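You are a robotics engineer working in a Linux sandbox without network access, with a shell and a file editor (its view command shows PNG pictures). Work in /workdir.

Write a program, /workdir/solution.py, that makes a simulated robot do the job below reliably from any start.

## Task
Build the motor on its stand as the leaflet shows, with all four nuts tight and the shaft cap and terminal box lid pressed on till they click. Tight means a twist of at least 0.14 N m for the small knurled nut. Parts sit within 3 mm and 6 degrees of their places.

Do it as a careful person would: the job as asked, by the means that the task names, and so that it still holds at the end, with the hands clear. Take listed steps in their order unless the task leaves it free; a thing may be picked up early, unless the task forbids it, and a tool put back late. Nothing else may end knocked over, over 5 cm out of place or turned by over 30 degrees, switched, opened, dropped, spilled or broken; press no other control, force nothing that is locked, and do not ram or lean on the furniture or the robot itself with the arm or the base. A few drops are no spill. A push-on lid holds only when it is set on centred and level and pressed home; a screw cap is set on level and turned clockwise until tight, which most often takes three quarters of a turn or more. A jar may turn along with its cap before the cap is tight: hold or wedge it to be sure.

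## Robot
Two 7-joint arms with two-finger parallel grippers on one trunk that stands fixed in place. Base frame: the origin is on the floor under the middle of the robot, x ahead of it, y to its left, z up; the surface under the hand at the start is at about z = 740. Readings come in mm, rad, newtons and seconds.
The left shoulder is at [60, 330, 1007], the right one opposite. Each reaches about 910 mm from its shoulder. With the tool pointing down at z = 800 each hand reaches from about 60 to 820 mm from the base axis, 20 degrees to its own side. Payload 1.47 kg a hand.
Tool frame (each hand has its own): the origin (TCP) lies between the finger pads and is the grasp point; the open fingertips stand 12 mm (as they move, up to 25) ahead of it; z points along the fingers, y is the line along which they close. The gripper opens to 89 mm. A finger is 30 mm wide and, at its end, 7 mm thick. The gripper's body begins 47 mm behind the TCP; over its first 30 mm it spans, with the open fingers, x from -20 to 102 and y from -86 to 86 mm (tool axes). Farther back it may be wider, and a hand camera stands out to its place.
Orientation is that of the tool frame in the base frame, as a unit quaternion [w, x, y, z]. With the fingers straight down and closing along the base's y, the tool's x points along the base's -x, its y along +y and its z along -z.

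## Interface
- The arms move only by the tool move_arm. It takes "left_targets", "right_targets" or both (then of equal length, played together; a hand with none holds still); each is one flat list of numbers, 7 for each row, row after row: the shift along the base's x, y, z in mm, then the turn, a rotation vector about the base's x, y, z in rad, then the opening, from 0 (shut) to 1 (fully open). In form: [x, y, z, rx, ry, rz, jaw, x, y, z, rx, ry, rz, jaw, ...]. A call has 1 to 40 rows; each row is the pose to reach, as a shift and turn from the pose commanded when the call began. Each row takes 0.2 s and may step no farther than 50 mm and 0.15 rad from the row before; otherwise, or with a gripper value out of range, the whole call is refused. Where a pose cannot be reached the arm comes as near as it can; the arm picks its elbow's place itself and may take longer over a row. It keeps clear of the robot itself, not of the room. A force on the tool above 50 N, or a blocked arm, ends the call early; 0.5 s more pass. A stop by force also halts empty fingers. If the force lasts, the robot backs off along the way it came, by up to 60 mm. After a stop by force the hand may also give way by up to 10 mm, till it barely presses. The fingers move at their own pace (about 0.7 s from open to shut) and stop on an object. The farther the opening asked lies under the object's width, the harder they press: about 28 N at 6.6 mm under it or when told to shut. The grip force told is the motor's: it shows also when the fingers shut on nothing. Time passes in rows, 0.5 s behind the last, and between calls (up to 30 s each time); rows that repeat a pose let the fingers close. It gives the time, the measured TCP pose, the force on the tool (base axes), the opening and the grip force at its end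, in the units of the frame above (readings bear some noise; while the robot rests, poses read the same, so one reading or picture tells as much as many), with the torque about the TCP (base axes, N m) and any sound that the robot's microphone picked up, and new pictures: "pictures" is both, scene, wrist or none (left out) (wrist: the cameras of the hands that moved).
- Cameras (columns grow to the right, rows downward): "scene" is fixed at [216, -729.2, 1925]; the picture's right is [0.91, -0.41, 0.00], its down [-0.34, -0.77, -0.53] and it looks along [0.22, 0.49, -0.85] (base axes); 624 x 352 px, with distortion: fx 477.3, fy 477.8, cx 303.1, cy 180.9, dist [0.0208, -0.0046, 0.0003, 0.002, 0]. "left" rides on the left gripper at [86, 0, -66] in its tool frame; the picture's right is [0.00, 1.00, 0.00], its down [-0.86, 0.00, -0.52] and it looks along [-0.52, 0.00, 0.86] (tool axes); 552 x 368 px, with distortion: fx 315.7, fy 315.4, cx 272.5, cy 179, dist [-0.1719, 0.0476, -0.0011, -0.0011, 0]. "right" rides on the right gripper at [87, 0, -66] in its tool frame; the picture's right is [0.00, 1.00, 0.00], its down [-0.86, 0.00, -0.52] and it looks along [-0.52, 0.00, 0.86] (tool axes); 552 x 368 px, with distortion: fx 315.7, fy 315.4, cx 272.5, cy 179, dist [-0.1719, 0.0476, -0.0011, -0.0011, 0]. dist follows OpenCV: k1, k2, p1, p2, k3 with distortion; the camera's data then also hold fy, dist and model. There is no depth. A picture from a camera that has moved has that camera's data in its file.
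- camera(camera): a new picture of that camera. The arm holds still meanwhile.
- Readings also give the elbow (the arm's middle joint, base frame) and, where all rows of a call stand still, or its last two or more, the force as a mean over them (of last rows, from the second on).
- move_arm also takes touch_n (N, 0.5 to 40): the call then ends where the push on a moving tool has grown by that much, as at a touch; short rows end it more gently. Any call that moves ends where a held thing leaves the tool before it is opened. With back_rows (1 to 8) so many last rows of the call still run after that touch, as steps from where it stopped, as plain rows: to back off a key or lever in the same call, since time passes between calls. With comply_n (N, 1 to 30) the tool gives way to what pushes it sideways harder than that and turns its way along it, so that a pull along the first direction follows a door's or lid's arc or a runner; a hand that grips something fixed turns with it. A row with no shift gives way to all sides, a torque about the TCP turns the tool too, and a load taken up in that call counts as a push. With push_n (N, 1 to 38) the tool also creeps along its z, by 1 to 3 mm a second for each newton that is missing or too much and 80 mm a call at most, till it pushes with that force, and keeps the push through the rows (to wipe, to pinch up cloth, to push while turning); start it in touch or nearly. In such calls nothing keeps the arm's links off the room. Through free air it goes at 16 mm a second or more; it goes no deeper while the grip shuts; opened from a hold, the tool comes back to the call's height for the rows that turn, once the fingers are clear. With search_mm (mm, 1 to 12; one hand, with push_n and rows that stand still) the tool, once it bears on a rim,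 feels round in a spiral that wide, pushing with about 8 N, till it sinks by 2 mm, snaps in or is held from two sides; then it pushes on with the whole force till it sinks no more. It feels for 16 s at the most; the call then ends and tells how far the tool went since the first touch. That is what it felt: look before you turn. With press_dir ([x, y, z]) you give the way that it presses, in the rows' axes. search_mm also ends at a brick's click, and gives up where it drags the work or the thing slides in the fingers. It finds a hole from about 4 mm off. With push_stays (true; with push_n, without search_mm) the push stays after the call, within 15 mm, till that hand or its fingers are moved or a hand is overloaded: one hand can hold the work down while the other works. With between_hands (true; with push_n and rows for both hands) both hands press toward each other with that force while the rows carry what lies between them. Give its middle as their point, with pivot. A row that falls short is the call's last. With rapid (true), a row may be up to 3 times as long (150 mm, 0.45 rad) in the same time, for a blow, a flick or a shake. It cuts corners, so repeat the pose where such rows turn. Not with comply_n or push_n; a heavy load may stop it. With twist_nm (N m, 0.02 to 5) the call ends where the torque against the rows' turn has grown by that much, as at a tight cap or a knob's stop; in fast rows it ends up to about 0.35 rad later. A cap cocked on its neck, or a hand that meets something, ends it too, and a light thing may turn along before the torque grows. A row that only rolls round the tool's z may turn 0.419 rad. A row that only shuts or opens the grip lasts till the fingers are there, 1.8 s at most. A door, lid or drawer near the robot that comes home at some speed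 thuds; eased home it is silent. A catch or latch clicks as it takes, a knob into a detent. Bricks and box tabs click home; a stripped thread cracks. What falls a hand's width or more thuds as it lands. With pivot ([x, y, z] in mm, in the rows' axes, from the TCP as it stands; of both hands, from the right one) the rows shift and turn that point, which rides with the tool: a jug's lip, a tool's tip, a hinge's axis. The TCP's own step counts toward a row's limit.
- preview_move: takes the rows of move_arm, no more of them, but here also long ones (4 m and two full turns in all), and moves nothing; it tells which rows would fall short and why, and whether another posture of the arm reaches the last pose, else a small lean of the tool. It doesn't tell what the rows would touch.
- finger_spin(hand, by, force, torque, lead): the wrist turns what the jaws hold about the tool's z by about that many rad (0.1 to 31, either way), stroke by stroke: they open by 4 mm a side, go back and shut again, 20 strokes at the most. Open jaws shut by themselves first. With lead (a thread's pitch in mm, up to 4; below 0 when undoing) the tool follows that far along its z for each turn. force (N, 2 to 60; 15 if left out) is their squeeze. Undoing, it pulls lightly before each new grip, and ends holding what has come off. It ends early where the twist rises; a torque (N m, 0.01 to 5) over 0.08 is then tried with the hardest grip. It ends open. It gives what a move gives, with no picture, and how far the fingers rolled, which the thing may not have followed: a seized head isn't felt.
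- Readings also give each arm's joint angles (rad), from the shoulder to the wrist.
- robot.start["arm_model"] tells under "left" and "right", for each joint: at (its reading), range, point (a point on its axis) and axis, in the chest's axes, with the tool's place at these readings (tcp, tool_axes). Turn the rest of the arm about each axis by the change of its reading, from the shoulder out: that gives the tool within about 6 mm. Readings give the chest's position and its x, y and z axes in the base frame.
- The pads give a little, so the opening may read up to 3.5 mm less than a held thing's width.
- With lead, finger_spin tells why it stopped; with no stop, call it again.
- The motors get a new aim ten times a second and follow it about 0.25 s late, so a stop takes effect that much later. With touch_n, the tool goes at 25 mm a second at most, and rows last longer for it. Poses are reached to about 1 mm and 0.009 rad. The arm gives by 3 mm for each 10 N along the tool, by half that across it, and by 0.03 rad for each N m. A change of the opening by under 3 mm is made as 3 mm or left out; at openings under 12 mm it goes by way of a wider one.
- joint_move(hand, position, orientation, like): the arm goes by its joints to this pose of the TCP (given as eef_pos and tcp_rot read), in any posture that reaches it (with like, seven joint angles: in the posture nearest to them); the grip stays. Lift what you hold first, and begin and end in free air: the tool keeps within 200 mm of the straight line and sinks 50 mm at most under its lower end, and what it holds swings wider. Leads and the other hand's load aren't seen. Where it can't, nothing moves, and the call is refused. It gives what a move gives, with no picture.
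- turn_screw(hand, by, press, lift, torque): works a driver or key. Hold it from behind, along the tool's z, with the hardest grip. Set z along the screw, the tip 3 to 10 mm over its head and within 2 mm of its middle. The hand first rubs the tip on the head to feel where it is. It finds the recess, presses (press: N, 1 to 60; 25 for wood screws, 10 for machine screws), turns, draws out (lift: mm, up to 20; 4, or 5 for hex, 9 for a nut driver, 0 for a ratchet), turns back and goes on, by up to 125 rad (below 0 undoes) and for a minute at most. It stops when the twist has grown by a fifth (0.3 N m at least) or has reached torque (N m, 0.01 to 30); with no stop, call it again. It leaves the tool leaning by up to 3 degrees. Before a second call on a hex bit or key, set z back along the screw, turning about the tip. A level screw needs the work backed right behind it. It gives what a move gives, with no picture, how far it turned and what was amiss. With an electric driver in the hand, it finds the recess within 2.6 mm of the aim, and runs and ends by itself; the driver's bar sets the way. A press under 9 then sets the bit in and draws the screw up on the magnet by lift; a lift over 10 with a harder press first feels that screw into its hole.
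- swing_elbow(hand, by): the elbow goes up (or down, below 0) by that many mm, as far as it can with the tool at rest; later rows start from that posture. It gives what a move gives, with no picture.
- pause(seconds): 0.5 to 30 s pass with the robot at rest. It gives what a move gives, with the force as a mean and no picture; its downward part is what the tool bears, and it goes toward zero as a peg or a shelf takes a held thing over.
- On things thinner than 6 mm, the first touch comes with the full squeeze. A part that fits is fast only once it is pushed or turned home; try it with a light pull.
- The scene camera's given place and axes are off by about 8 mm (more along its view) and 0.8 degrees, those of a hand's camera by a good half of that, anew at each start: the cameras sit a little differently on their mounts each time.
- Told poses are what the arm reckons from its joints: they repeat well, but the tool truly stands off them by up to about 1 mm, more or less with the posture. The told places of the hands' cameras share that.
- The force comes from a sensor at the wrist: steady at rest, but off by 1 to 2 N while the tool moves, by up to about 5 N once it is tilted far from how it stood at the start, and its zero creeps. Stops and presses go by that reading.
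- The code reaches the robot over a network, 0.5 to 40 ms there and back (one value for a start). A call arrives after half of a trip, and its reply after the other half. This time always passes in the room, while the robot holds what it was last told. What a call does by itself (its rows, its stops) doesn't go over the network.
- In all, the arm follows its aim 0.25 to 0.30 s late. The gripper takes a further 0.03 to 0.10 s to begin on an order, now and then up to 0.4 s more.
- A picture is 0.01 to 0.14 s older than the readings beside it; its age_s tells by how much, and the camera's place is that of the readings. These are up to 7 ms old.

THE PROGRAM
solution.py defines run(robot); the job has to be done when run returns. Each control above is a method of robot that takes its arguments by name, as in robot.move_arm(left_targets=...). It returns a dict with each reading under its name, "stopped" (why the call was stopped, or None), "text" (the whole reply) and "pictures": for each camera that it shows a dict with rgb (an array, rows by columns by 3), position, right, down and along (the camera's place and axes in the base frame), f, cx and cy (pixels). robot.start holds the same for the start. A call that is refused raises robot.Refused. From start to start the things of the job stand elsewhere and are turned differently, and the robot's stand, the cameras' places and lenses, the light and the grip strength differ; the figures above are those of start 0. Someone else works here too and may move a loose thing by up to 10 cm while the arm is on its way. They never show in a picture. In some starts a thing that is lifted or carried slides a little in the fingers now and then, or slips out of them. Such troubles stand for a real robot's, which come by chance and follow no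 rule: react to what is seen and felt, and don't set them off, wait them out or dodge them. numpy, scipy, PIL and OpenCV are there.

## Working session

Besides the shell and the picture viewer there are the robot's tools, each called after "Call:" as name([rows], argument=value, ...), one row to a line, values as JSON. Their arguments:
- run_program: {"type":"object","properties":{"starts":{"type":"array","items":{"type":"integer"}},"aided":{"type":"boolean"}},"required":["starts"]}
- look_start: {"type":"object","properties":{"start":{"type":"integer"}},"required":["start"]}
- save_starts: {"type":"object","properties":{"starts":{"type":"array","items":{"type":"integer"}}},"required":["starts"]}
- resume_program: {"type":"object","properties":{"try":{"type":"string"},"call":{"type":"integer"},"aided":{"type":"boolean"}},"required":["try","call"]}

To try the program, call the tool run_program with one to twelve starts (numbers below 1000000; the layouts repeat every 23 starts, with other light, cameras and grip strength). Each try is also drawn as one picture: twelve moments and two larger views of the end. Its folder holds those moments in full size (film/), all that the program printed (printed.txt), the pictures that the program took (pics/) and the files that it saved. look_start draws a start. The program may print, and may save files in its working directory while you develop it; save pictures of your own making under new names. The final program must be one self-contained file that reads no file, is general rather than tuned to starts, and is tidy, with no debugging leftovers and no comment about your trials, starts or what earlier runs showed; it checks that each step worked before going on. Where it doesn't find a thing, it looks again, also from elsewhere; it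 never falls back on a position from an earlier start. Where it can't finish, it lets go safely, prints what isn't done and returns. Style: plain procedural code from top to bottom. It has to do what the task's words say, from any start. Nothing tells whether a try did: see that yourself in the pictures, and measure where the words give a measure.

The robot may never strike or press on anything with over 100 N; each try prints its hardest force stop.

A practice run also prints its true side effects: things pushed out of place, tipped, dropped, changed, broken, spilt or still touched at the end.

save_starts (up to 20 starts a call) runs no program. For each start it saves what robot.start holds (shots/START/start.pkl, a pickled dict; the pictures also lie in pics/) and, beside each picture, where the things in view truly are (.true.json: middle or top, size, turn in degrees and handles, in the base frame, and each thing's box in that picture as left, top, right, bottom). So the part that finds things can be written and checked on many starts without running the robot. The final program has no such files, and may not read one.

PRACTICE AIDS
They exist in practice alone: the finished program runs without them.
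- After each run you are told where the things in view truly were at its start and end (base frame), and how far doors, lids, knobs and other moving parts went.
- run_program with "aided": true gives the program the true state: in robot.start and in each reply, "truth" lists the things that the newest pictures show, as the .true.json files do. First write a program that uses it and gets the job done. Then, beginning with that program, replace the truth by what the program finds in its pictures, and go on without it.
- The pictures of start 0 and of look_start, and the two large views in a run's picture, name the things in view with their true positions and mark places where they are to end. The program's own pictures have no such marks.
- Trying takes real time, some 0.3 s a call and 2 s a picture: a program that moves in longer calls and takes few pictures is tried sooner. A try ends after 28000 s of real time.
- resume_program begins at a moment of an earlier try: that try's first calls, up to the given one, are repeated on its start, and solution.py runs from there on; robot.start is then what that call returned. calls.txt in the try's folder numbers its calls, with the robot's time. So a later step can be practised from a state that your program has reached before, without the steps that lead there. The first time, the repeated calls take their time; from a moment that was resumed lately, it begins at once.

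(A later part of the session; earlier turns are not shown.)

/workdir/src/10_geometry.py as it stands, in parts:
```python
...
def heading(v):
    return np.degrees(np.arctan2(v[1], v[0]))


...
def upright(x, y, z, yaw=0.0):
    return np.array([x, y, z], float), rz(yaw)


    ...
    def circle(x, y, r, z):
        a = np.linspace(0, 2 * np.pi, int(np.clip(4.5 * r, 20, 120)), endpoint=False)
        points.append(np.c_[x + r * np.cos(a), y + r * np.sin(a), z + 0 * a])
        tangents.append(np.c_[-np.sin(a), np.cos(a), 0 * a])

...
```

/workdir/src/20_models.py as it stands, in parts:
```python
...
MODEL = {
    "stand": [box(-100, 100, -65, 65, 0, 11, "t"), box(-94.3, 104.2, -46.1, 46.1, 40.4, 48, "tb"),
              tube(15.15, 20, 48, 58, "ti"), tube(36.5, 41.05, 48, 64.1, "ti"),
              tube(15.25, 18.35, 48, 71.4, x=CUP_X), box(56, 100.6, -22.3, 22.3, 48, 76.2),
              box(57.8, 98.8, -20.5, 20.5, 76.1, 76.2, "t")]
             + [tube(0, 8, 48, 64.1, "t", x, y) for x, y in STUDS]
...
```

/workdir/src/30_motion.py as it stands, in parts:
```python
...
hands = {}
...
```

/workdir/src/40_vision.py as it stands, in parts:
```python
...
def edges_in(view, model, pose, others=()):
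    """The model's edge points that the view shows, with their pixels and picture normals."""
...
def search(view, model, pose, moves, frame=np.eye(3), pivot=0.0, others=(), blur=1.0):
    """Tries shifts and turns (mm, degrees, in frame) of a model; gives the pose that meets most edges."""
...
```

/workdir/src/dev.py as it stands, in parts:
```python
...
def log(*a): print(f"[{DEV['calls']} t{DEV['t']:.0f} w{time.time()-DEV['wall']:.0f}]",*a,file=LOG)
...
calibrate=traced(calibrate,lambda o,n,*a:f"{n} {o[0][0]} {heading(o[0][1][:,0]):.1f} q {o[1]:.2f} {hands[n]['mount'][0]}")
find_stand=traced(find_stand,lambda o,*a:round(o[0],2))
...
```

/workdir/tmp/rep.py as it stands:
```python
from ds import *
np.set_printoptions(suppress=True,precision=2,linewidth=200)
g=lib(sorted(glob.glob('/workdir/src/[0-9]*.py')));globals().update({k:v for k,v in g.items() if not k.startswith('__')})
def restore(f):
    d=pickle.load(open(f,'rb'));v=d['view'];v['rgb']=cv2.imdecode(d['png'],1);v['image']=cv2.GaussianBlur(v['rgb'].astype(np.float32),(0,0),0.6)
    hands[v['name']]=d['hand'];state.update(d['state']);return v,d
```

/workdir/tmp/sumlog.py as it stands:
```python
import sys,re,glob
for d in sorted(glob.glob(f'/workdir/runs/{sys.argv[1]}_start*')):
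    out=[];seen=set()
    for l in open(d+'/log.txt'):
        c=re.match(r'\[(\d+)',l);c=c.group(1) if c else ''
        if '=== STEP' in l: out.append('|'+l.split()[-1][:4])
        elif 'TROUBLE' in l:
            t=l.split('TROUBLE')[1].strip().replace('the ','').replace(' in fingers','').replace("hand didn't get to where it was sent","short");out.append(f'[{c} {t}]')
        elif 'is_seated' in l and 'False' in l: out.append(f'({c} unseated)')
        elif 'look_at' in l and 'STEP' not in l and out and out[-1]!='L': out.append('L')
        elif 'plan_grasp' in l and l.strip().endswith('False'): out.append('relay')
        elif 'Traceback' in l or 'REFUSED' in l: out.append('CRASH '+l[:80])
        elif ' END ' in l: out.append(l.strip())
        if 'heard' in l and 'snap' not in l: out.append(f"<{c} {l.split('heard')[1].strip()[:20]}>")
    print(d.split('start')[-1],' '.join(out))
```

```bash
cd /workdir; python3 tmp/sumlog.py 016; ls runs/016_start35 | head -30; cut -c1-260 runs/016_start35/log.txt | sed -n 1,110p
```

```text
35 |wash [49 fingers didn't get hold of washer] L [79 washer wasn't found] L [107 washer wasn't found] L [135 washer wasn't found] L [145 fingers didn't get hold of washer] L [175 washer wasn't found] [176 t389 w628] END 0
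36 |wash (50 unseated) |bear |stat L [92 stator wasn't found] L [120 stator wasn't found] L [148 stator wasn't found] L [176 stator wasn't found] |roto |spac |bear |shie [251 shield has slid] |nut (304 unseated) |nut (340 unseated) |nut |nut [397 nut slipped out of fingers] L [401 left short] [402 t868 w1914] END 10
37 |wash (52 unseated) |bear |stat |roto [110 rotor doesn't go in] L [190 rotor wasn't found] L [224 rotor wasn't found] L [258 rotor wasn't found] L [292 rotor wasn't found] L [326 rotor wasn't found] [327 t599 w978] END 3
38 [35 t74 w130] END 0
39 |wash (49 unseated) |bear |stat |roto [106 rotor doesn't go in] [135 rotor doesn't go in] [164 rotor doesn't go in] [198 rotor doesn't go in] [232 rotor doesn't go in] [262 rotor doesn't go in] [267 t462 w865] END 3
40 |wash (55 unseated) |bear |stat [84 stator slipped out of fingers] L [98 stator has slid] |roto (134 unseated) |spac |bear relay |shie relay |nut |nut [252 nut slipped out of fingers] L [283 nut wasn't found] L [311 nut wasn't found] L [339 nut wasn't found] L [367 nut wasn't found] L [395 nut wasn't found] [396 t677 w1359] END 8
41 |wash (49 unseated) |bear |stat |roto (100 unseated) |spac |bear |shie |nut |nut [201 nut slipped out of fingers] L relay [276 nut has slid] [298 nut has slid] [319 nut has slid] [341 nut has slid] [346 t620 w1321] END 8
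42 |wash (50 unseated) |bear L [63 fingers met something beside bearing] [70 fingers met something beside bearing] [77 fingers met something beside bearing] [87 fingers met something beside bearing] |stat |roto [128 rotor slipped out of fingers] L |spac [155 spacer slipped out of fingers] L [229 spacer wasn't found] L [263 spacer wasn't found] L [297 spacer wasn't found] L [331 spacer wasn't found] L [365 spacer wasn't found] [366 t640 w1051] END 4
43 |wash |bear |stat |roto |spac [109 spacer has slid] |bear |shie |nut L [188 nut wasn't found] L [218 nut wasn't found] L [252 nut wasn't found] L [282 nut wasn't found] L [310 nut wasn't found] L [340 nut wasn't found] [341 t768 w1195] END 7
44 |wash [41 fingers didn't get hold of washer] L [119 washer wasn't found] L [153 washer wasn't found] L [187 washer wasn't found] L [221 washer wasn't found] L [255 washer wasn't found] [256 t493 w832] END 0
45 |wash (52 unseated) |bear |stat relay L |roto [129 rotor doesn't go in] [156 rotor doesn't go in] (174 unseated) |spac relay <183 : thud | stopped in > [183 spacer slipped out of fingers] L |bear |shie |nut relay [269 nut slipped out of fingers] L [319 nut has slid] [332 nut has slid] [345 nut has slid] [361 nut has slid] [366 t631 w1123] END 7
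49 [16 t28 w39] END 0
calls.txt
ck_96.2.pkl
dbg
film
film.png
log.txt
pics
printed.txt
solution.py
[1 t2 w2] R park<begin joint_move p [ 399.2 -420.9 1059.6] tip 307.5 yaw -50/-0 gap 88.7 0N F [-0.1 -0.1 -0.3] T [0.0, 0.0, -0.01] j1,7 [ 0.  -2.4] 
[2 t4 w4] L park<begin joint_move p [ 399.9  419.8 1059.5] tip 307.4 yaw 50/-0 gap 88.7 0N F [ 0.1  0.  -0.1] T [0.01, 0.0, 0.0] j1,7 [ 0.  -2.4] 
[3 t6 w7] R travel<look_at 12 p [ 480.4  -38.9 1078.8] tip 326.7 yaw -0/-10 gap 88.7 0N F [ 0.1 -0.2  0. ] T [0.02, 0.01, -0.01] j1,7 [ 0.5 -2.6] 
[4 t6 w10] ** find_stand 0.45
[5 t11 w14] R travel<look_at 18 p [683.1  87.7 938.1] tip 186.0 yaw -106/-20 gap 88.7 0N F [-0.2 -0.5 -0.4] T [0.08, -0.02, 0.0] j1,7 [ 0.6 -0.9] 
[7 t12 w16] R travel<look_at 2 p [682.8  89.2 938.2] tip 186.1 yaw -106/-20 gap 88.7 0N F [-0.1 -0.5 -0.3] T [0.09, -0.02, 0.0] j1,7 [ 0.6 -0.9] 
[9 t15 w20] R travel<look_at 9 p [676.6  93.3 938.1] tip 186.0 yaw -146/-20 gap 88.7 0N F [ 0.2 -0.1 -0.4] T [0.02, 0.02, 0.01] j1,7 [ 0.8 -0.1] 
[11 t17 w23] R travel<look_at 9 p [673.6 100.9 937.9] tip 185.8 yaw -186/-20 gap 88.7 0N F [ 0.1  0.4 -0.3] T [-0.05, 0.0, -0.02] j1,7 [0.9 0.7] 
[12 t17 w26] ** calibrate right [697.5 110.  740. ] -0.2 q 0.67 [ 2.4  5.7 -3.1]
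[13 t22 w30] R travel<look_at 14 p [ 666.8  -75.1 1036.9] tip 284.8 yaw -129/-15 gap 88.7 0N F [ 0.2  0.1 -0.4] T [0.0, 0.02, 0.0] j1,7 [ 0.6 -0.7] 
[15 t26 w36] R travel<look_at 17 p [ 678.6  -83.8 1003.8] tip 251.7 yaw -15/5 gap 88.7 0N F [ 0.1  0.2 -0.5] T [-0.04, 0.01, -0.01] j1,7 [ 0.5 -2.5] 
[17 t28 w39] R travel<look_at 6 p [ 633.8 -240.8 1033.1] tip 281.0 yaw -25/-10 gap 88.7 0N F [-0.2  0.   0.1] T [0.0, -0.02, -0.01] j1,7 [ 0.2 -2.6] 
[19 t30 w44] R travel<park 10 p [ 399.1 -419.8 1059. ] tip 306.9 yaw -48/0 gap 88.7 0N F [ 0.1 -0.1  0. ] T [0.01, 0.0, -0.01] j1,7 [ 0.1 -2.4] 
[20 t34 w47] L travel<look_at 12 p [ 480.7   39.7 1079.5] tip 327.4 yaw 0/-10 gap 88.7 0N F [ 0.2 -0.1 -0.3] T [0.01, 0.04, -0.02] j1,7 [ 0.5 -2.6] 
[22 t36 w51] L travel<look_at 11 p [690.3 101.1 939.2] tip 187.1 yaw 51/-10 gap 88.7 0N F [ 0.   0.1 -0.1] T [-0.01, 0.01, -0.01] j1,7 [ 0.3 -2. ] 
[24 t38 w55] L travel<look_at 7 p [696.   98.6 937.8] tip 185.7 yaw 81/-10 gap 88.7 0N F [ 0.   0.1 -0.2] T [-0.03, 0.0, 0.0] j1,7 [ 0.3 -1.5] 
[26 t42 w59] L travel<look_at 14 p [709.5 105.7 938.8] tip 186.7 yaw 161/-10 gap 88.7 0N F [-0.1  0.   0. ] T [0.0, -0.02, 0.0] j1,7 [ 0.6 -0.1] 
[28 t45 w64] L travel<look_at 14 p [704.6 122.4 939.1] tip 187.0 yaw 241/-10 gap 88.7 0N F [-0.1  0.1  0.1] T [-0.01, -0.02, -0.01] j1,7 [0.7 1.2] 
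[29 t45 w72] ** calibrate left [697.2 109.9 740. ] -0.2 q 0.73 [ 3.8  3.2 -4.1]
[30 t51 w78] L travel<look_at 19 p [ 676.5  307.3 1038.3] tip 286.2 yaw 150/-15 gap 88.7 0N F [-0.4  0.2 -0.1] T [-0.02, -0.05, -0.02] j1,7 [ 0.4 -0.7] 
[32 t56 w83] L travel<look_at 19 p [ 714.8  278.3 1016.1] tip 264.0 yaw 31/0 gap 88.7 0N F [-0.1  0.2  0.1] T [-0.03, -0.02, 0.0] j1,7 [ 0.2 -2.6] 
[34 t58 w86] L travel<look_at 6 p [ 646.6  442.1 1032.3] tip 280.2 yaw 44/-10 gap 88.7 0N F [0.1 0.  0. ] T [0.0, 0.01, -0.01] j1,7 [-0.1 -2.7] 
[35 t58 w197] ** add_parts stator[632. 251.] shield[ 575. -209.] rotor[791. 414.] fan[768. -73.] washer[480. 203.] lid[ 503. -111.] bearing[526. 427.] bearing[718. 329.] capacitor[741. 244.] nut[560. -39.] nut[570.  15.] nut[495.   7.] nut[723.   5.] cap[639. 
[36 t91 w234] L travel<draw_stand_near 14 p [697.9 109.7 848.4] tip 85.3 yaw 90/0 gap 46.7 0N F [ 0.2 -0.1 -0.1] T [0.02, 0.02, -0.01] j1,7 [ 0.5 -1.4] 
[37 t91 w236]   fit follow_stand<draw_stand_near stand q 0.64 n 1280 moved(tool) [-0.1  0.   0. ] z 0.0 lean 0.0 yaw -0.2 at [697.2 110. ] intool   TRUE-est [0.7 0. ] z 0 tilt 0 yaw 0.0
[37 t91 w236]   fit follow_stand<draw_stand_near stand q 0.64 n 1280 moved(tool) [-0.1  0.   0. ] z 0.0 lean 0.0 yaw -0.2 at [697.2 110. ] intool   TRUE-est [0.7 0. ] z 0 tilt 0 yaw 0.0
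[38 t92 w237] L settle<draw_stand_near 2 p [698.2 111.2 833.5] tip 70.5 yaw 90/0 gap 47.1 0N F [ 0.   0.1 -0.1] T [-0.02, 0.0, -0.01] j1,7 [ 0.5 -1.4] 
[39 t93 w238] L settle<draw_stand_near 2 p [697.5 110.2 831. ] tip 67.9 yaw 90/0 gap 46.7 0N F [-0.2  0.  -0.3] T [-0.01, -0.04, 0.0] j1,7 [ 0.5 -1.4] 
[40 t95 w239] L draw_stand_near<begin 1 p [698.2 110.1 818.8] tip 55.7 yaw 90/0 gap 46.7 0N F [-1.9  0.3  1.1] T [-0.03, -0.03, 0.0] j1,7 [ 0.5 -1.4] stopped in row 1 (left hand): the force on the tool changed by as much as was asked; the commanded pose now li
[41 t96 w241] L rise<draw_stand_near 4 p [698.1 109.5 852.6] tip 89.6 yaw 90/0 gap 47.1 0N F [-0.2 -0.2 -0.3] T [0.02, -0.04, -0.01] j1,7 [ 0.5 -1.3] 
[42 t96 w243]   fit follow_stand<draw_stand_near stand q 0.62 n 1298 moved(tool) [-0.5  0.3  0. ] z 0.0 lean 0.0 yaw -0.2 at [696.9 110.5] intool   TRUE-est [ 1.  -0.5] z 0 tilt 0 yaw 0.0
[42 t96 w243]   fit follow_stand<draw_stand_near stand q 0.62 n 1298 moved(tool) [-0.5  0.3  0. ] z 0.0 lean 0.0 yaw -0.2 at [696.9 110.5] intool   TRUE-est [ 1.  -0.5] z 0 tilt 0 yaw 0.0
[42 t96 w243] === STEP 0 washer
[42 t96 w243] ** plan_grasp washer [479.7 203.1 758. ] -> left 36 0 True
[43 t102 w248] L travel<approach 23 p [480.3 203.2 810.5] tip 49.7 yaw 36/0 gap 60.0 0N F [0.  0.  0.1] T [0.0, -0.01, -0.01] j1,7 [ 0.5 -2.2] 
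[44 t102 w250]   fit locate<approach washer q 0.86 n 276 moved(tool) [-0.1 -0.1  0. ] z 18.0 lean 0.0 yaw 114.2 at [480.2 202.4] intool  col 1.00 TRUE-est [ 0.8 -0.4] z 18 tilt 0 yaw -66.0
[44 t102 w250] ** approach 
[45 t103 w251] L grasp<do_step 1 p [480.3 203.1 810.6] tip 46.6 yaw 36/0 gap 39.1 0N F [-0.1 -0.2  0.1] T [0.02, -0.02, -0.01] j1,7 [ 0.5 -2.2] 
[46 t104 w252] L settle<grasp 2 p [479.9 202.9 793.8] tip 29.8 yaw 36/0 gap 38.8 0N F [ 0.1 -0.1 -0.1] T [0.01, 0.0, 0.0] j1,7 [ 0.6 -2.3] 
[47 t105 w253] L settle<grasp 2 p [480.9 202.4 795.2] tip 31.2 yaw 36/0 gap 39.1 0N F [ 0.  -0.1 -0.1] T [0.0, -0.01, 0.01] j1,7 [ 0.6 -2.3] 
[48 t106 w254] L grasp<do_step 1 p [480.8 204.  782.5] tip 18.5 yaw 36/0 gap 38.8 0N F [-0.2 -0.1 -0.1] T [0.02, -0.03, 0.0] j1,7 [ 0.5 -2.3] 
[49 t107 w256] L grasp<do_step 2 p [481.7 203.9 784.7] tip 19.7 yaw 36/0 gap 13.7 0N F [-0.2  0.6  4.1] T [-0.02, -0.02, 0.0] j1,7 [ 0.5 -2.3] 
[49 t107 w256] !! grasp TROUBLE the fingers didn't get hold of the washer
[50 t109 w259] L recover<do_step 2 p [481.5 203.9 784.8] tip 19.8 yaw 36/0 gap 22.0 0N F [-0.1 -0.1 -0.3] T [0.01, -0.02, 0.0] j1,7 [ 0.5 -2.3] 
[51 t111 w260] L rise<recover 5 p [481.  203.9 832.8] tip 67.8 yaw 36/0 gap 22.0 0N F [-0.1  0.1 -0.3] T [-0.01, -0.04, -0.01] j1,7 [ 0.5 -2.2] 
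[51 t111 w260] ** recover 
[51 t111 w261] ** plan_grasp washer [480.2 202.4 758. ] -> left 36 0 True
[52 t112 w262] L travel<approach 2 p [480.4 203.2 810.4] tip 49.6 yaw 36/0 gap 60.0 0N F [-0.1  0.1  0.1] T [-0.03, -0.03, 0.02] j1,7 [ 0.5 -2.3] 
[53 t112 w263]   fit locate<approach washer q 0.57 n 276 moved(tool) [-0.1  0.2  0. ] z 18.0 lean 0.0 yaw 114.2 at [480.1 202.2] intool  col 0.29 TRUE-est [ 4.9 -5.2] z 18 tilt 0 yaw -73.0
[54 t114 w265] L travel<look_at 9 p [ 444.8  187.5 1018.7] tip 266.6 yaw 23/-15 gap 88.7 0N F [ 0.  -0.2 -0.2] T [0.03, -0.01, -0.01] j1,7 [ 0.5 -2.5] 
[55 t114 w268] ** add_parts stator[632. 251.] shield[ 575. -209.] rotor[791. 414.] fan[768. -73.] lid[ 503. -111.] bearing[526. 427.] bearing[718. 329.] capacitor[741. 244.] nut[560. -39.] nut[570.  15.] nut[495.   7.] nut[723.   5.] cap[639. -49.] seal[645. -
[55 t114 w268] ** plan_grasp washer [483.5 197.4 758. ] -> left 103 0 True
[56 t120 w272] L travel<approach 18 p [484.  197.1 810.7] tip 49.9 yaw 103/0 gap 60.0 0N F [-0.2 -0.1  0.1] T [0.02, -0.04, 0.0] j1,7 [ 0.4 -1.1] 
[57 t120 w273]   fit locate<approach washer q 0.39 n 278 moved(tool) [-0.4 -0.4 -0. ] z 18.0 lean 0.0 yaw 24.2 at [484.2 197.5] intool  col 1.00 TRUE-est [ 0.8 -0.5] z 18 tilt 0 yaw -73.0
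[58 t124 w277] L travel<look_at 18 p [ 447.   181.8 1018.7] tip 266.6 yaw 23/-15 gap 88.7 0N F [-0.1 -0.2  0. ] T [0.04, -0.02, -0.02] j1,7 [ 0.5 -2.5] 
[59 t124 w280] ** add_parts stator[632. 251.] shield[ 575. -209.] rotor[791. 414.] fan[768. -73.] lid[ 503. -111.] bearing[526. 427.] bearing[718. 329.] capacitor[741. 244.] nut[560. -39.] nut[570.  15.] nut[495.   7.] nut[723.   5.] cap[639. -49.] seal[645. -
[59 t124 w280] ** plan_grasp washer [483.6 197.5 758. ] -> left 101 0 True
[60 t129 w285] L travel<approach 18 p [484.1 197.6 810.8] tip 50.0 yaw 101/0 gap 60.0 0N F [ 0.  -0.3  0. ] T [0.03, -0.01, 0.02] j1,7 [ 0.5 -1.1] 
[61 t129 w286]   fit locate<approach washer q 0.39 n 278 moved(tool) [-0.3 -0.3  0. ] z 18.0 lean 0.0 yaw 24.1 at [483.8 197.5] intool  col 1.00 TRUE-est [ 1.2 -0.5] z 18 tilt 0 yaw -73.0
[62 t134 w291] L travel<look_at 18 p [ 447.7  183.  1018.5] tip 266.4 yaw 23/-15 gap 88.7 0N F [ 0.3 -0.1 -0.1] T [0.01, 0.02, 0.0] j1,7 [ 0.5 -2.5] 
[63 t134 w294] ** add_parts stator[632. 251.] shield[ 575. -209.] rotor[791. 414.] fan[768. -73.] lid[ 503. -111.] bearing[526. 427.] bearing[718. 329.] capacitor[741. 244.] nut[560. -39.] nut[570.  15.] nut[495.   7.] nut[723.   5.] cap[639. -49.] seal[645. -
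[63 t134 w294] ** plan_grasp washer [483.5 197.5 758. ] -> left 101 0 True
[64 t139 w299] L travel<approach 18 p [483.6 198.  811.5] tip 50.7 yaw 101/0 gap 60.0 0N F [ 0.1 -0.2 -0.1] T [0.02, -0.01, -0.01] j1,7 [ 0.4 -1.1] 
[65 t139 w301]   fit locate<approach washer q 0.38 n 278 moved(tool) [-0.1  0.   0. ] z 18.0 lean 0.0 yaw 23.9 at [484.1 197.6] intool  col 1.00 TRUE-est [ 0.9 -0.6] z 18 tilt 0 yaw -73.0
[66 t143 w305] L travel<look_at 17 p [ 448.2  182.5 1018.6] tip 266.5 yaw 23/-15 gap 88.7 0N F [-0.2 -0.1 -0.1] T [0.01, -0.03, -0.01] j1,7 [ 0.5 -2.5] 
[67 t143 w308] ** add_parts stator[632. 251.] shield[ 575. -209.] rotor[791. 414.] fan[768. -73.] lid[ 503. -111.] bearing[526. 427.] bearing[718. 329.] capacitor[741. 244.] nut[560. -39.] nut[570.  15.] nut[495.   7.] nut[723.   5.] cap[639. -49.] seal[645. -
[67 t143 w308] ** plan_grasp washer [483.6 197.5 758. ] -> left 101 0 True
[68 t148 w313] L travel<approach 18 p [484.  198.1 810.6] tip 49.8 yaw 101/0 gap 60.0 0N F [0.  0.  0.1] T [0.01, -0.01, 0.0] j1,7 [ 0.5 -1.1] 
[69 t148 w314]   fit locate<approach washer q 0.36 n 278 moved(tool) [-0.4 -0.3  0. ] z 18.0 lean 0.0 yaw 23.9 at [484.1 197.6] intool  col 1.00 TRUE-est [ 0.9 -0.6] z 18 tilt 0 yaw -73.0
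[70 t153 w318] L travel<look_at 18 p [ 448.1  183.4 1019. ] tip 266.9 yaw 23/-15 gap 88.7 0N F [ 0.1 -0.4  0.1] T [0.05, 0.0, -0.03] j1,7 [ 0.5 -2.5] 
[71 t153 w321] ** add_parts stator[632. 251.] shield[ 575. -209.] rotor[791. 414.] fan[768. -73.] lid[ 503. -111.] bearing[526. 427.] bearing[718. 329.] capacitor[741. 244.] nut[560. -39.] nut[570.  15.] nut[495.   7.] nut[723.   5.] cap[639. -49.] seal[645. -
[71 t153 w321] ** plan_grasp washer [483.4 197.6 758. ] -> left 36 0 True
[72 t156 w324] L travel<approach 9 p [483.6 197.3 810.4] tip 49.6 yaw 36/0 gap 60.0 0N F [-0.1 -0.1 -0.1] T [0.02, -0.04, 0.0] j1,7 [ 0.5 -2.2] 
[73 t156 w325]   fit locate<approach washer q 0.58 n 278 moved(tool) [ 0.8 -0.5 -0. ] z 18.0 lean 0.0 yaw 114.4 at [480.3 202.6] intool  col 0.28 TRUE-est [ 4.7 -5.6] z 18 tilt 0 yaw -73.0
[74 t159 w328] L travel<look_at 9 p [ 447.8  183.4 1019.4] tip 267.3 yaw 23/-15 gap 88.7 0N F [ 0.1 -0.3 -0.1] T [0.03, 0.0, -0.02] j1,7 [ 0.5 -2.5] 
[75 t159 w330] ** add_parts stator[632. 251.] shield[ 575. -209.] rotor[791. 414.] fan[768. -73.] lid[ 503. -111.] bearing[526. 427.] bearing[718. 329.] capacitor[741. 244.] nut[560. -39.] nut[570.  15.] nut[495.   7.] nut[723.   5.] cap[639. -49.] seal[645. -
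[75 t159 w330] ** plan_grasp washer [483.6 197.5 758. ] -> left 102 0 True
[76 t164 w335] L travel<approach 18 p [483.9 197.4 810.7] tip 49.9 yaw 102/0 gap 60.0 0N F [-0.1 -0.1  0.1] T [0.01, -0.03, 0.01] j1,7 [ 0.5 -1.1] 
[77 t164 w337]   fit locate<approach washer q 0.39 n 278 moved(tool) [-0.2  0.2  0. ] z 18.0 lean 0.0 yaw 24.0 at [483.7 197.7] intool  col 1.00 TRUE-est [ 1.3 -0.7] z 18 tilt 0 yaw -73.0
[78 t168 w341] L travel<look_at 18 p [ 447.4  182.1 1018.5] tip 266.4 yaw 23/-15 gap 88.7 0N F [ 0.  -0.2 -0.1] T [0.02, 0.01, -0.01] j1,7 [ 0.6 -2.5] 
[79 t168 w343] ** add_parts stator[632. 251.] shield[ 575. -209.] rotor[791. 414.] fan[768. -73.] lid[ 503. -111.] bearing[526. 427.] bearing[718. 329.] capacitor[741. 244.] nut[560. -39.] nut[570.  15.] nut[495.   7.] nut[723.   5.] cap[639. -49.] seal[645. -
[79 t168 w343] !! approach TROUBLE the washer wasn't found
[79 t168 w343] ** recover 
[79 t168 w343] ** plan_grasp washer [483.8 197.4 758. ] -> left 102 0 True
[80 t174 w348] L travel<approach 18 p [485.1 198.2 810.8] tip 50.0 yaw 102/0 gap 60.0 0N F [-0.1 -0.2  0. ] T [0.03, -0.02, 0.01] j1,7 [ 0.4 -1.1] 
[81 t174 w350]   fit locate<approach washer q 0.38 n 278 moved(tool) [-0.2 -0.4 -0. ] z 18.0 lean 0.0 yaw 24.1 at [484.1 197.7] intool  col 1.00 TRUE-est [ 0.9 -0.7] z 18 tilt 0 yaw -73.0
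[82 t178 w355] L travel<look_at 18 p [ 448.2  181.4 1018.8] tip 266.7 yaw 23/-15 gap 88.7 0N F [ 0.  -0.3 -0.3] T [0.03, 0.0, -0.01] j1,7 [ 0.5 -2.5] 
[83 t178 w356] ** add_parts stator[632. 251.] shield[ 575. -209.] rotor[791. 414.] fan[768. -73.] lid[ 503. -111.] bearing[526. 427.] bearing[718. 329.] capacitor[741. 244.] nut[560. -39.] nut[570.  15.] nut[495.   7.] nut[723.   5.] cap[639. -49.] seal[645. -
[83 t178 w357] ** plan_grasp washer [483.5 197.6 758. ] -> left 103 0 True
[84 t183 w362] L travel<approach 18 p [484.3 198.2 810.1] tip 49.3 yaw 103/0 gap 60.0 0N F [-0.1 -0.1  0. ] T [0.01, -0.03, 0.01] j1,7 [ 0.5 -1.1] 
[85 t183 w363]   fit locate<approach washer q 0.38 n 278 moved(tool) [-0.2 -0.   0. ] z 18.0 lean 0.0 yaw 24.1 at [484.1 197.5] intool  col 1.00 TRUE-est [ 0.9 -0.5] z 18 tilt 0 yaw -73.0
[86 t188 w368] L travel<look_at 18 p [ 447.   182.5 1018.7] tip 266.6 yaw 23/-15 gap 88.7 0N F [ 0.  -0.2  0. ] T [0.04, -0.01, -0.01] j1,7 [ 0.6 -2.5] 
[87 t188 w370] ** add_parts stator[632. 251.] shield[ 575. -209.] rotor[791. 414.] fan[768. -73.] lid[ 503. -111.] bearing[526. 427.] bearing[718. 329.] capacitor[741. 244.] nut[560. -39.] nut[570.  15.] nut[495.   7.] nut[723.   5.] cap[639. -49.] seal[645. -
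[87 t188 w370] ** plan_grasp washer [483.8 197.6 758. ] -> left 103 0 True
[88 t193 w375] L travel<approach 18 p [483.7 198.4 810.3] tip 49.5 yaw 103/0 gap 60.0 0N F [ 0.  -0.1  0.1] T [0.0, 0.0, 0.0] j1,7 [ 0.4 -1.1] 
[89 t193 w377]   fit locate<approach washer q 0.38 n 278 moved(tool) [-0.3 -0.2 -0. ] z 18.0 lean 0.0 yaw 24.2 at [483.9 197.5] intool  col 1.00 TRUE-est [ 1.1 -0.5] z 18 tilt 0 yaw -73.0
[90 t197 w382] L travel<look_at 18 p [ 448.3  181.9 1018.7] tip 266.6 yaw 23/-15 gap 88.7 0N F [-0.2 -0.1  0. ] T [0.01, -0.04, -0.01] j1,7 [ 0.5 -2.5] 
[91 t197 w384] ** add_parts stator[632. 251.] shield[ 575. -209.] rotor[791. 414.] fan[768. -73.] lid[ 503. -111.] bearing[526. 427.] bearing[718. 329.] capacitor[741. 244.] nut[560. -39.] nut[570.  15.] nut[495.   7.] nut[723.   5.] cap[639. -49.] seal[645. -
[91 t197 w384] ** plan_grasp washer [483.4 197.3 758. ] -> left 103 0 True
[92 t203 w390] L travel<approach 18 p [484.4 198.2 810.4] tip 49.6 yaw 103/0 gap 60.0 0N F [-0.2 -0.1  0.1] T [0.01, -0.04, 0.0] j1,7 [ 0.5 -1.1] 
[93 t203 w391]   fit locate<approach washer q 0.39 n 278 moved(tool) [-0.  -0.3  0. ] z 18.0 lean 0.0 yaw 24.1 at [484.  197.7] intool  col 1.00 TRUE-est [ 1.  -0.7] z 18 tilt 0 yaw -73.0
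[94 t207 w395] L travel<look_at 18 p [ 446.9  181.9 1018.3] tip 266.2 yaw 23/-15 gap 88.7 0N F [-0.1 -0.1  0. ] T [0.02, -0.01, 0.0] j1,7 [ 0.5 -2.5] 
[95 t207 w398] ** add_parts stator[632. 251.] shield[ 575. -209.] rotor[791. 414.] fan[768. -73.] lid[ 503. -111.] bearing[526. 427.] bearing[718. 329.] capacitor[741. 244.] nut[560. -39.] nut[570.  15.] nut[495.   7.] nut[723.   5.] cap[639. -49.] seal[645. -
[95 t207 w398] ** plan_grasp washer [484.  197.5 758. ] -> left 102 0 True
[96 t212 w403] L travel<approach 18 p [483.6 198.  810.3] tip 49.5 yaw 102/0 gap 60.0 0N F [ 0.  -0.1  0.1] T [0.01, -0.02, 0.01] j1,7 [ 0.5 -1.1] 
[97 t212 w404]   fit locate<approach washer q 0.36 n 278 moved(tool) [-0.3 -0.2 -0. ] z 18.0 lean 0.0 yaw 24.0 at [483.7 197.8] intool  col 1.00 TRUE-est [ 1.3 -0.8] z 18 tilt 0 yaw -73.0
[98 t217 w408] L travel<look_at 18 p [ 449.2  183.1 1018. ] tip 265.9 yaw 23/-15 gap 88.7 0N F [-0.2  0.   0. ] T [0.0, -0.05, 0.01] j1,7 [ 0.6 -2.5] 
[99 t217 w410] ** add_parts stator[632. 251.] shield[ 575. -209.] rotor[791. 414.] fan[768. -73.] lid[ 503. -111.] bearing[526. 427.] bearing[718. 329.] capacitor[741. 244.] nut[560. -39.] nut[570.  15.] nut[495.   7.] nut[723.   5.] cap[639. -49.] seal[645. -
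[99 t217 w410] ** plan_grasp washer [483.6 197.4 758. ] -> left 104 0 True
[100 t222 w415] L travel<approach 18 p [484.1 198.8 811.5] tip 50.7 yaw 104/0 gap 60.0 0N F [-0.2 -0.1  0.1] T [0.0, -0.04, 0.0] j1,7 [ 0.5 -1.1] 
```

```bash
cd /workdir; cat > tmp/lg.py <<'E'
import sys,re,glob
run,start,a,b=sys.argv[1],sys.argv[2],int(sys.argv[3]),int(sys.argv[4])
flt=sys.argv[5] if len(sys.argv)>5 else None
for l in open(glob.glob(f'/workdir/runs/{run}_start{start}')[0]+'/log.txt'):
    m=re.match(r'\[(\d+) t\d+ w\d+\]',l)
    if not m:
        print(l.rstrip()[:200]);continue
    if not a<=int(m.group(1))<=b: continue
    if flt and not re.search(flt,l): continue
    l=m.group(1)+l[m.end():].rstrip()
    l=re.sub(r' T \[.*?\] j1,7 \[.*?\]','',l); l=re.sub(r'\s+',' ',l).replace('[ ','[').replace(' ]',']')
    l=l.replace('the force on the tool changed by as much as was asked','TOUCH').replace('moved(tool)','mv').replace('intool col','col').replace('<do_step','')
    l=re.sub(r'; the commanded pose now li.*','',l);l=re.sub(r'stopped in row (\d+) \(\w+ hand\):',r'@\1',l)
    if 'add_parts' in l: l=l.split()[0]+' add_parts MISSING'+l.split('MISSING')[1]
    print(l[:210])
E
python3 tmp/lg.py 016 44 33 48; echo; python3 tmp/lg.py 016 49 1 20; echo; python3 tmp/lg.py 016 38 1 40
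```

```text
34 L travel<look_at 7 p [493.9 448.1 1040.7] tip 288.6 yaw 47/-20 gap 88.8 0N F [0.4 0. 0.]
35 add_parts MISSING []
35 === STEP 0 washer
35 ** plan_grasp washer [360.1 278.8 758.] -> left 11 0 True
36 L travel<approach 13 p [361. 277.9 811.5] tip 50.7 yaw 11/0 gap 60.1 0N F [0.2 0. 0.1]
37 fit locate<approach washer q 0.78 n 277 mv [-0.2 0.1 0.] z 18.0 lean 0.0 yaw 89.0 at [360.3 278.9] col 1.00 TRUE-est [0.7 -1.9] z 18 tilt 0 yaw -91.0
37 ** approach
38 L grasp 1 p [361.1 278. 811.5] tip 47.5 yaw 11/0 gap 38.9 0N F [0.1 -0.1 0.1]
39 L settle<grasp 2 p [360.5 278. 793.8] tip 29.8 yaw 11/0 gap 38.9 0N F [0.6 -0.3 0.5]
40 L grasp 1 p [361.1 277.7 782.5] tip 18.5 yaw 11/0 gap 38.9 0N F [-0.1 -0.1 0.3]
41 L grasp 2 p [362.3 277.6 784.7] tip 19.7 yaw 11/0 gap 13.5 0N F [0.2 -0.7 5.9]
41 !! grasp TROUBLE the fingers didn't get hold of the washer
42 L recover 2 p [362. 277.7 784.8] tip 19.8 yaw 11/0 gap 20.8 0N F [0.3 -0.3 0.1]
43 L rise<recover 5 p [360.6 278.1 832.4] tip 67.4 yaw 11/0 gap 20.8 0N F [0.1 -0.4 -0.2]
43 ** recover
43 ** plan_grasp washer [360.3 278.9 758.] -> left 11 0 True
44 L travel<approach 2 p [360.9 278.1 809.8] tip 49.0 yaw 11/0 gap 60.1 0N F [0.2 -0.3 0.3]
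45 fit locate<approach washer q 0.54 n 277 mv [-0.1 -0. -0.] z 18.0 lean 0.0 yaw 88.9 at [360.4 278.9] col 0.16 TRUE-est [0.6 22.1] z 8 tilt 0 yaw -82.0
46 L travel<look_at 12 p [326.6 257.5 1019.2] tip 267.1 yaw 30/-15 gap 88.8 0N F [0.6 -0.4 -0.2]
47 add_parts MISSING ['washer']
48 L travel<look_at 15 p [404.9 204.4 1008.] tip 255.9 yaw 120/-5 gap 88.8 0N F [0. -0.2 0.]

1 R park<begin joint_move p [401. -419.4 1059.7] tip 307.7 yaw -50/-0 gap 89.0 0N F [-0.2 0.1 0.4]
2 L park<begin joint_move p [400. 420.7 1060.] tip 308.0 yaw 50/0 gap 89.0 0N F [-0.1 0.3 0.1]
3 R travel<look_at 12 p [481.1 -39.4 1079.] tip 327.0 yaw -0/-10 gap 89.0 0N F [-0.1 -0.3 0.3]
4 ** find_stand 0.46
5 R travel<look_at 18 p [695.9 89.5 938.1] tip 186.1 yaw -116/-20 gap 89.0 0N F [-0.4 0.1 0.4]
7 R travel<look_at 2 p [696. 89.3 938.4] tip 186.4 yaw -116/-20 gap 89.0 0N F [-0.4 0.3 0.2]
9 R travel<look_at 7 p [691.1 92.8 937.4] tip 185.4 yaw -146/-20 gap 89.0 0N F [-0.2 0.2 0.2]
11 R travel<look_at 7 p [689.2 99.7 939.4] tip 187.4 yaw -176/-20 gap 89.0 0N F [-0.1 0. 0.7]
12 ** calibrate right [715.3 103.6 740.] 5.1 q 0.70 [0.2 2.4 6.9]
13 R travel<look_at 13 p [684. -82. 1037.2] tip 285.2 yaw -130/-15 gap 89.0 0N F [-0.3 0.1 0.1]
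15 R travel<look_at 17 p [688.6 -85.6 1021.2] tip 269.2 yaw -76/-5 gap 89.0 0N F [-0.3 -0.1 0.2] right hand out of reach, approached as far as the arm can: row 8 (row 8: the arm is stretched; short by 2.0 mm an
16 R travel<park 14 p [399.3 -419.5 1059.1] tip 307.1 yaw -112/0 gap 89.0 0N F [-0.2 -0.1 -0.1]
16 END 0

1 R park<begin joint_move p [399.4 -420.9 1059.5] tip 307.4 yaw -50/-0 gap 88.7 0N F [0.2 0. 0.3]
2 L park<begin joint_move p [400.2 420.3 1060.3] tip 308.2 yaw 50/0 gap 88.7 0N F [0. 0. 0.1]
3 R travel<look_at 12 p [481.8 -38.7 1079.6] tip 327.5 yaw -0/-10 gap 88.7 0N F [-0.1 -0.2 0.]
4 ** find_stand 0.67
5 R travel<look_at 8 p [573.1 62.9 937.9] tip 185.8 yaw 7/-10 gap 88.7 0N F [0.2 0. 0.2]
7 R travel<look_at 13 p [579.6 75.9 938.5] tip 186.4 yaw -63/-10 gap 88.7 0N F [-0.1 -0.3 0.4]
9 R travel<look_at 14 p [597.4 72.2 937.2] tip 185.1 yaw -143/-10 gap 88.7 0N F [0.2 -0.3 0.3]
11 R travel<look_at 14 p [595. 55. 937.] tip 184.9 yaw -223/-10 gap 88.7 0N F [0.5 -0.4 0.1]
12 ** calibrate right [587.1 53. 740.] -100.0 q 0.35 [2.5 2.8 8.7]
12 ** calibrate right [587. 52.1 740.] 79.1 q 0.26 [1.8 0.8 4.2]
13 R travel<look_at 26 p [443.7 43.8 1043.4] tip 291.3 yaw -55/-10 gap 88.7 0N F [-0.2 0. 0.5]
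14 R travel<look_at 11 p [383.8 40.3 1077.7] tip 325.6 yaw 14/-10 gap 88.7 0N F [-0.1 0. 0.]
15 ** find_stand 0.63
16 R travel<look_at 9 p [576.5 51.2 937.1] tip 185.0 yaw 6/-10 gap 88.7 0N F [-0.3 0. 0.2]
18 R travel<look_at 13 p [584.9 63.8 938.4] tip 186.3 yaw -64/-10 gap 88.7 0N F [0. -0.2 0.3]
20 R travel<look_at 14 p [600.8 60.1 937.4] tip 185.3 yaw -144/-10 gap 88.7 0N F [0.4 -0.4 0.2]
22 R travel<look_at 14 p [600.2 43.7 937.3] tip 185.2 yaw -224/-10 gap 88.7 0N F [0.2 -0.2 -0.1]
23 ** calibrate right [587.4 52.4 740.] -101.0 q 0.34 [0.3 2.7 7.5]
23 ** calibrate right [587.3 52.4 740.] 78.6 q 0.29 [-1. 4.7 5.2]
24 R travel<look_at 24 p [578.6 -68.6 1050.1] tip 298.0 yaw -60/-10 gap 88.7 0N F [0. 0. 0.3]
25 R travel<look_at 8 p [572.3 -103. 1078.7] tip 326.6 yaw -11/-10 gap 88.7 0N F [0.1 -0.1 0.2]
26 ** find_stand 0.73
27 R travel<look_at 8 p [577.3 71.3 937.7] tip 185.6 yaw -13/-10 gap 88.7 0N F [0.1 -0.3 0.1]
29 R travel<look_at 10 p [584.7 79.6 937.6] tip 185.5 yaw -63/-10 gap 88.7 0N F [0.1 -0.2 0.3]
31 R travel<look_at 14 p [600.6 76.9 938.2] tip 186.1 yaw -143/-10 gap 88.7 0N F [0.3 -0.4 0.1]
33 R travel<look_at 14 p [599.8 59.9 937.3] tip 185.2 yaw -223/-10 gap 88.7 0N F [0.4 -0.4 -0.4]
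34 ** calibrate right [587. 52.8 740.] -100.0 q 0.38 [2.1 -5.5 11.5]
34 ** calibrate right [587.1 52.5 740.] 80.1 q 0.30 [3.7 -4.2 8.2]
35 R travel<park 17 p [399.1 -420.2 1059.9] tip 307.8 yaw -274/0 gap 88.7 0N F [0.1 0.1 0.2]
35 END 0
```

```bash
cd /workdir; grep -n "out of reach" runs/016_start49/log.txt | cut -c1-700; sed -n 15p runs/016_start49/calls.txt | cut -c1-300; ls runs/016_start38/dbg runs/016_start38/pics | head -70; cat runs/016_start38/printed.txt; grep -h calibrate runs/016_*/log.txt | cut -c1-120
```

```text
11:[15 t24 w36] R travel<look_at 17 p [ 688.6  -85.6 1021.2] tip 269.2 yaw -76/-5 gap 89.0 0N F [-0.3 -0.1  0.2] T [0.0, -0.04, 0.01] j1,7 [ 0.4 -1.5] right hand out of reach, approached as far as the arm can: row 8 (row 8: the arm is stretched; short by 2.0 mm and 0.07 rad)
15 24.4 s move_arm
runs/016_start38/dbg:
0004.pkl
0006.pkl
0008.pkl
0010.pkl
0012.pkl
0015.pkl
0017.pkl
0019.pkl
0021.pkl
0023.pkl
0026.pkl
0028.pkl
0030.pkl
0032.pkl
0034.pkl

runs/016_start38/pics:
000_left.json
000_left.png
000_right.json
000_right.png
000_scene.json
000_scene.png
005_right.json
005_right.png
007_right.json
007_right.png
010_right.json
010_right.png
012_right.json
012_right.png
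015_right.json
015_right.png
019_right.json
019_right.png
022_right.json
022_right.png
024_right.json
024_right.png
027_right.json
027_right.png
029_right.json
029_right.png
033_right.json
033_right.png
036_right.json
036_right.png
038_right.json
038_right.png
041_right.json
041_right.png
043_right.json
043_right.png
Not done: washer, bearing, stator, rotor, spacer, bearing, shield, nut, nut, nut, nut, seal, fan, cap, lid, capacitor (the stand wasn't found).
[12 t17 w26] ** calibrate right [697.5 110.  740. ] -0.2 q 0.67 [ 2.4  5.7 -3.1]
[29 t45 w72] ** calibrate left [697.2 109.9 740. ] -0.2 q 0.73 [ 3.8  3.2 -4.1]
[12 t20 w33] ** calibrate right [555.2  -0.7 740. ] -96.5 q 0.68 [-2.  -1.5 -8.4]
[29 t50 w78] ** calibrate left [554.1  -0.8 740. ] -96.8 q 0.66 [ 0.6  5.5 -3. ]
[12 t20 w30] ** calibrate right [516.2 -52.3 740. ] -101.1 q 0.73 [-1.1  0.3  5.9]
[29 t48 w75] ** calibrate left [517.4 -52.1 740. ] -101.2 q 0.75 [ 2.  -2.   1.5]
[12 t20 w34] ** calibrate right [587.1  53.  740. ] -100.0 q 0.35 [2.5 2.8 8.7]
[12 t20 w39] ** calibrate right [587.   52.1 740. ] 79.1 q 0.26 [1.8 0.8 4.2]
[23 t45 w76] ** calibrate right [587.4  52.4 740. ] -101.0 q 0.34 [0.3 2.7 7.5]
[23 t45 w81] ** calibrate right [587.3  52.4 740. ] 78.6 q 0.29 [-1.   4.7  5.2]
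[34 t68 w116] ** calibrate right [587.   52.8 740. ] -100.0 q 0.38 [ 2.1 -5.5 11.5]
[34 t68 w123] ** calibrate right [587.1  52.5 740. ] 80.1 q 0.30 [ 3.7 -4.2  8.2]
[12 t21 w33] ** calibrate right [605.2  40.3 740. ] 29.7 q 0.72 [ 4.8 -1.2 -3.3]
[29 t50 w78] ** calibrate left [605.4  40.2 740. ] 29.5 q 0.74 [ 0.9  2.4 -3.2]
[12 t20 w34] ** calibrate right [631.  -26.2 740. ] -90.7 q 0.73 [-2.3  1.9 -0.6]
[29 t49 w77] ** calibrate left [631.4 -25.8 740. ] -90.7 q 0.76 [-1.6 -2.7  5.2]
[12 t19 w30] ** calibrate right [592.5  58.1 740. ] 166.0 q 0.72 [-5.7 -2.8 -2.8]
[29 t49 w74] ** calibrate left [593.   58.6 740. ] 165.6 q 0.75 [-2.5  1.8 -4.8]
[12 t20 w32] ** calibrate right [632.3  -9.  740. ] -89.3 q 0.70 [-0.   5.  -5.7]
[29 t49 w76] ** calibrate left [632.2  -9.6 740. ] -89.2 q 0.71 [-1.1  1.4 -0.8]
[12 t20 w32] ** calibrate right [478.2  -9.5 740. ] 36.9 q 0.74 [ -1.7  -2.6 -11.8]
[29 t48 w74] ** calibrate left [477.6  -9.2 740. ] 37.2 q 0.77 [1.2 1.9 2.5]
[12 t19 w31] ** calibrate right [505.9  81.2 740. ] -179.8 q 0.71 [ 1.2 -1.6 -6.3]
[29 t48 w75] ** calibrate left [505.9  82.1 740. ] 179.9 q 0.68 [ 0.5 -2.  -8.8]
[12 t19 w33] ** calibrate right [569.5 -68.  740. ] -90.7 q 0.66 [ 3.6  0.1 -3.4]
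[29 t47 w76] ** calibrate left [568.4 -68.  740. ] -90.6 q 0.72 [ 2.   1.3 -3.8]
[12 t18 w26] ** calibrate right [715.3 103.6 740. ] 5.1 q 0.70 [0.2 2.4 6.9]
```

```bash
cd /workdir; cat tmp/cr.py; cat tmp/ds.py | head -40; cat > tmp/t38.py <<'E'
from rep import *
vs=[]
for c in (4,6,8,10,12):
    v,d=restore(f'/workdir/runs/016_start38/dbg/{c:04d}.pkl');vs.append(v)
T=[t for t in d['truth'] if 'stand' in t['name']][0];print(T)
hands['right']['mount']=upright(0,0,0)
s,st=find_stand(vs[:1]);print(s,st[0],heading(st[1][:,0]))
found,share=calibrate('right',vs,st,10);print(found[0],heading(found[1][:,0]),share)
ims=[]
for v in vs[1:]:
    u=edges_in(v,MODEL['stand'],found)[1];im=v['rgb'][:,:,::-1].copy()
    for q in u[::3]: cv2.circle(im,tuple(int(t) for t in q*16),8,(0,255,255),-1,cv2.LINE_AA,4)
    ims.append(im)
cv2.imwrite('/workdir/tmp/o.jpg',np.vstack([np.hstack(ims[:2]),np.hstack(ims[2:])]))
E
cd tmp; python3 t38.py
```

```text
import sys,cv2,numpy as np,os
# cr.py out cols x0 y0 x1 y1 scale files...
out,cols=sys.argv[1],int(sys.argv[2]);x0,y0,x1,y1=map(int,sys.argv[3:7]);sc=float(sys.argv[7]);I=[]
for f in sys.argv[8:]:
    im=cv2.resize(cv2.imread(f)[y0:y1,x0:x1],None,fx=sc,fy=sc,interpolation=cv2.INTER_AREA if sc<1 else cv2.INTER_CUBIC)
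    t=f.split('/');cv2.putText(im,t[-3].split('start')[-1]+' '+t[-1][:-4],(3,13),0,.45,(255,255,255),1,cv2.LINE_AA);I.append(im)
I+=[I[0]*0]*(-len(I)%cols)
cv2.imwrite(out,np.vstack([np.hstack(I[i:i+cols]) for i in range(0,len(I),cols)]))
import pickle,glob,json,sys,numpy as np,cv2,time
sys.path.insert(0,'/workdir/tmp')
def lib(files):
    g={};exec(''.join(open(f).read() for f in files),g);return g
NAMES={'motor flange stand':'stand','preload washer':'washer','ball bearing':'bearing','fan motor stator':'stator','cage rotor':'rotor','brass spacer':'spacer','rear end shield':'shield','shaft seal':'seal','cooling fan':'fan','run capacitor':'capacitor','small knurled nut':'nut','terminal box lid':'lid','shaft cap':'cap','washer rest':'washer rest','rotor holder':'rotor holder','short stepped mandrel':'mandrel','leaflet':'leaflet'}
def load(g,run):
    L=pickle.load(open(run+'/log.pkl','rb'));H=g['hands'];V=[];T={}
    for n in('left','right'): H[n]=dict(offset=np.zeros(3),told=np.zeros(3),gap=88.8,mount=(np.zeros(3),np.eye(3)))
    for e in L:
        for t in e['truth'] or []: T[(t['name'],tuple(t['centre']))]=t
        if e['name']=='scene': continue
        H[e['name']]['gap']=e['gap'];v=g['make_view'](e['pic'],e['name']);v['tag']=e['tag'];V.append(v)
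    return V,[dict(t,kind=NAMES.get(t['name'],t['name'])) for t in T.values()]
RUNS=sorted(glob.glob('/workdir/runs/014_start*'))
{'name': 'motor flange stand', 'centre': [587.0, 52.0, 798.0], 'size': [204.0, 130.0, 117.0], 'yaw': -100.0, 'tilt': 0, 'foot_top_z': [740.0, 857.0]}
0.66892403 [586.  64. 740.] -96.00000000000001
[587.05  53.01 740.  ] -99.96030486270571 0.3540156202279781
```

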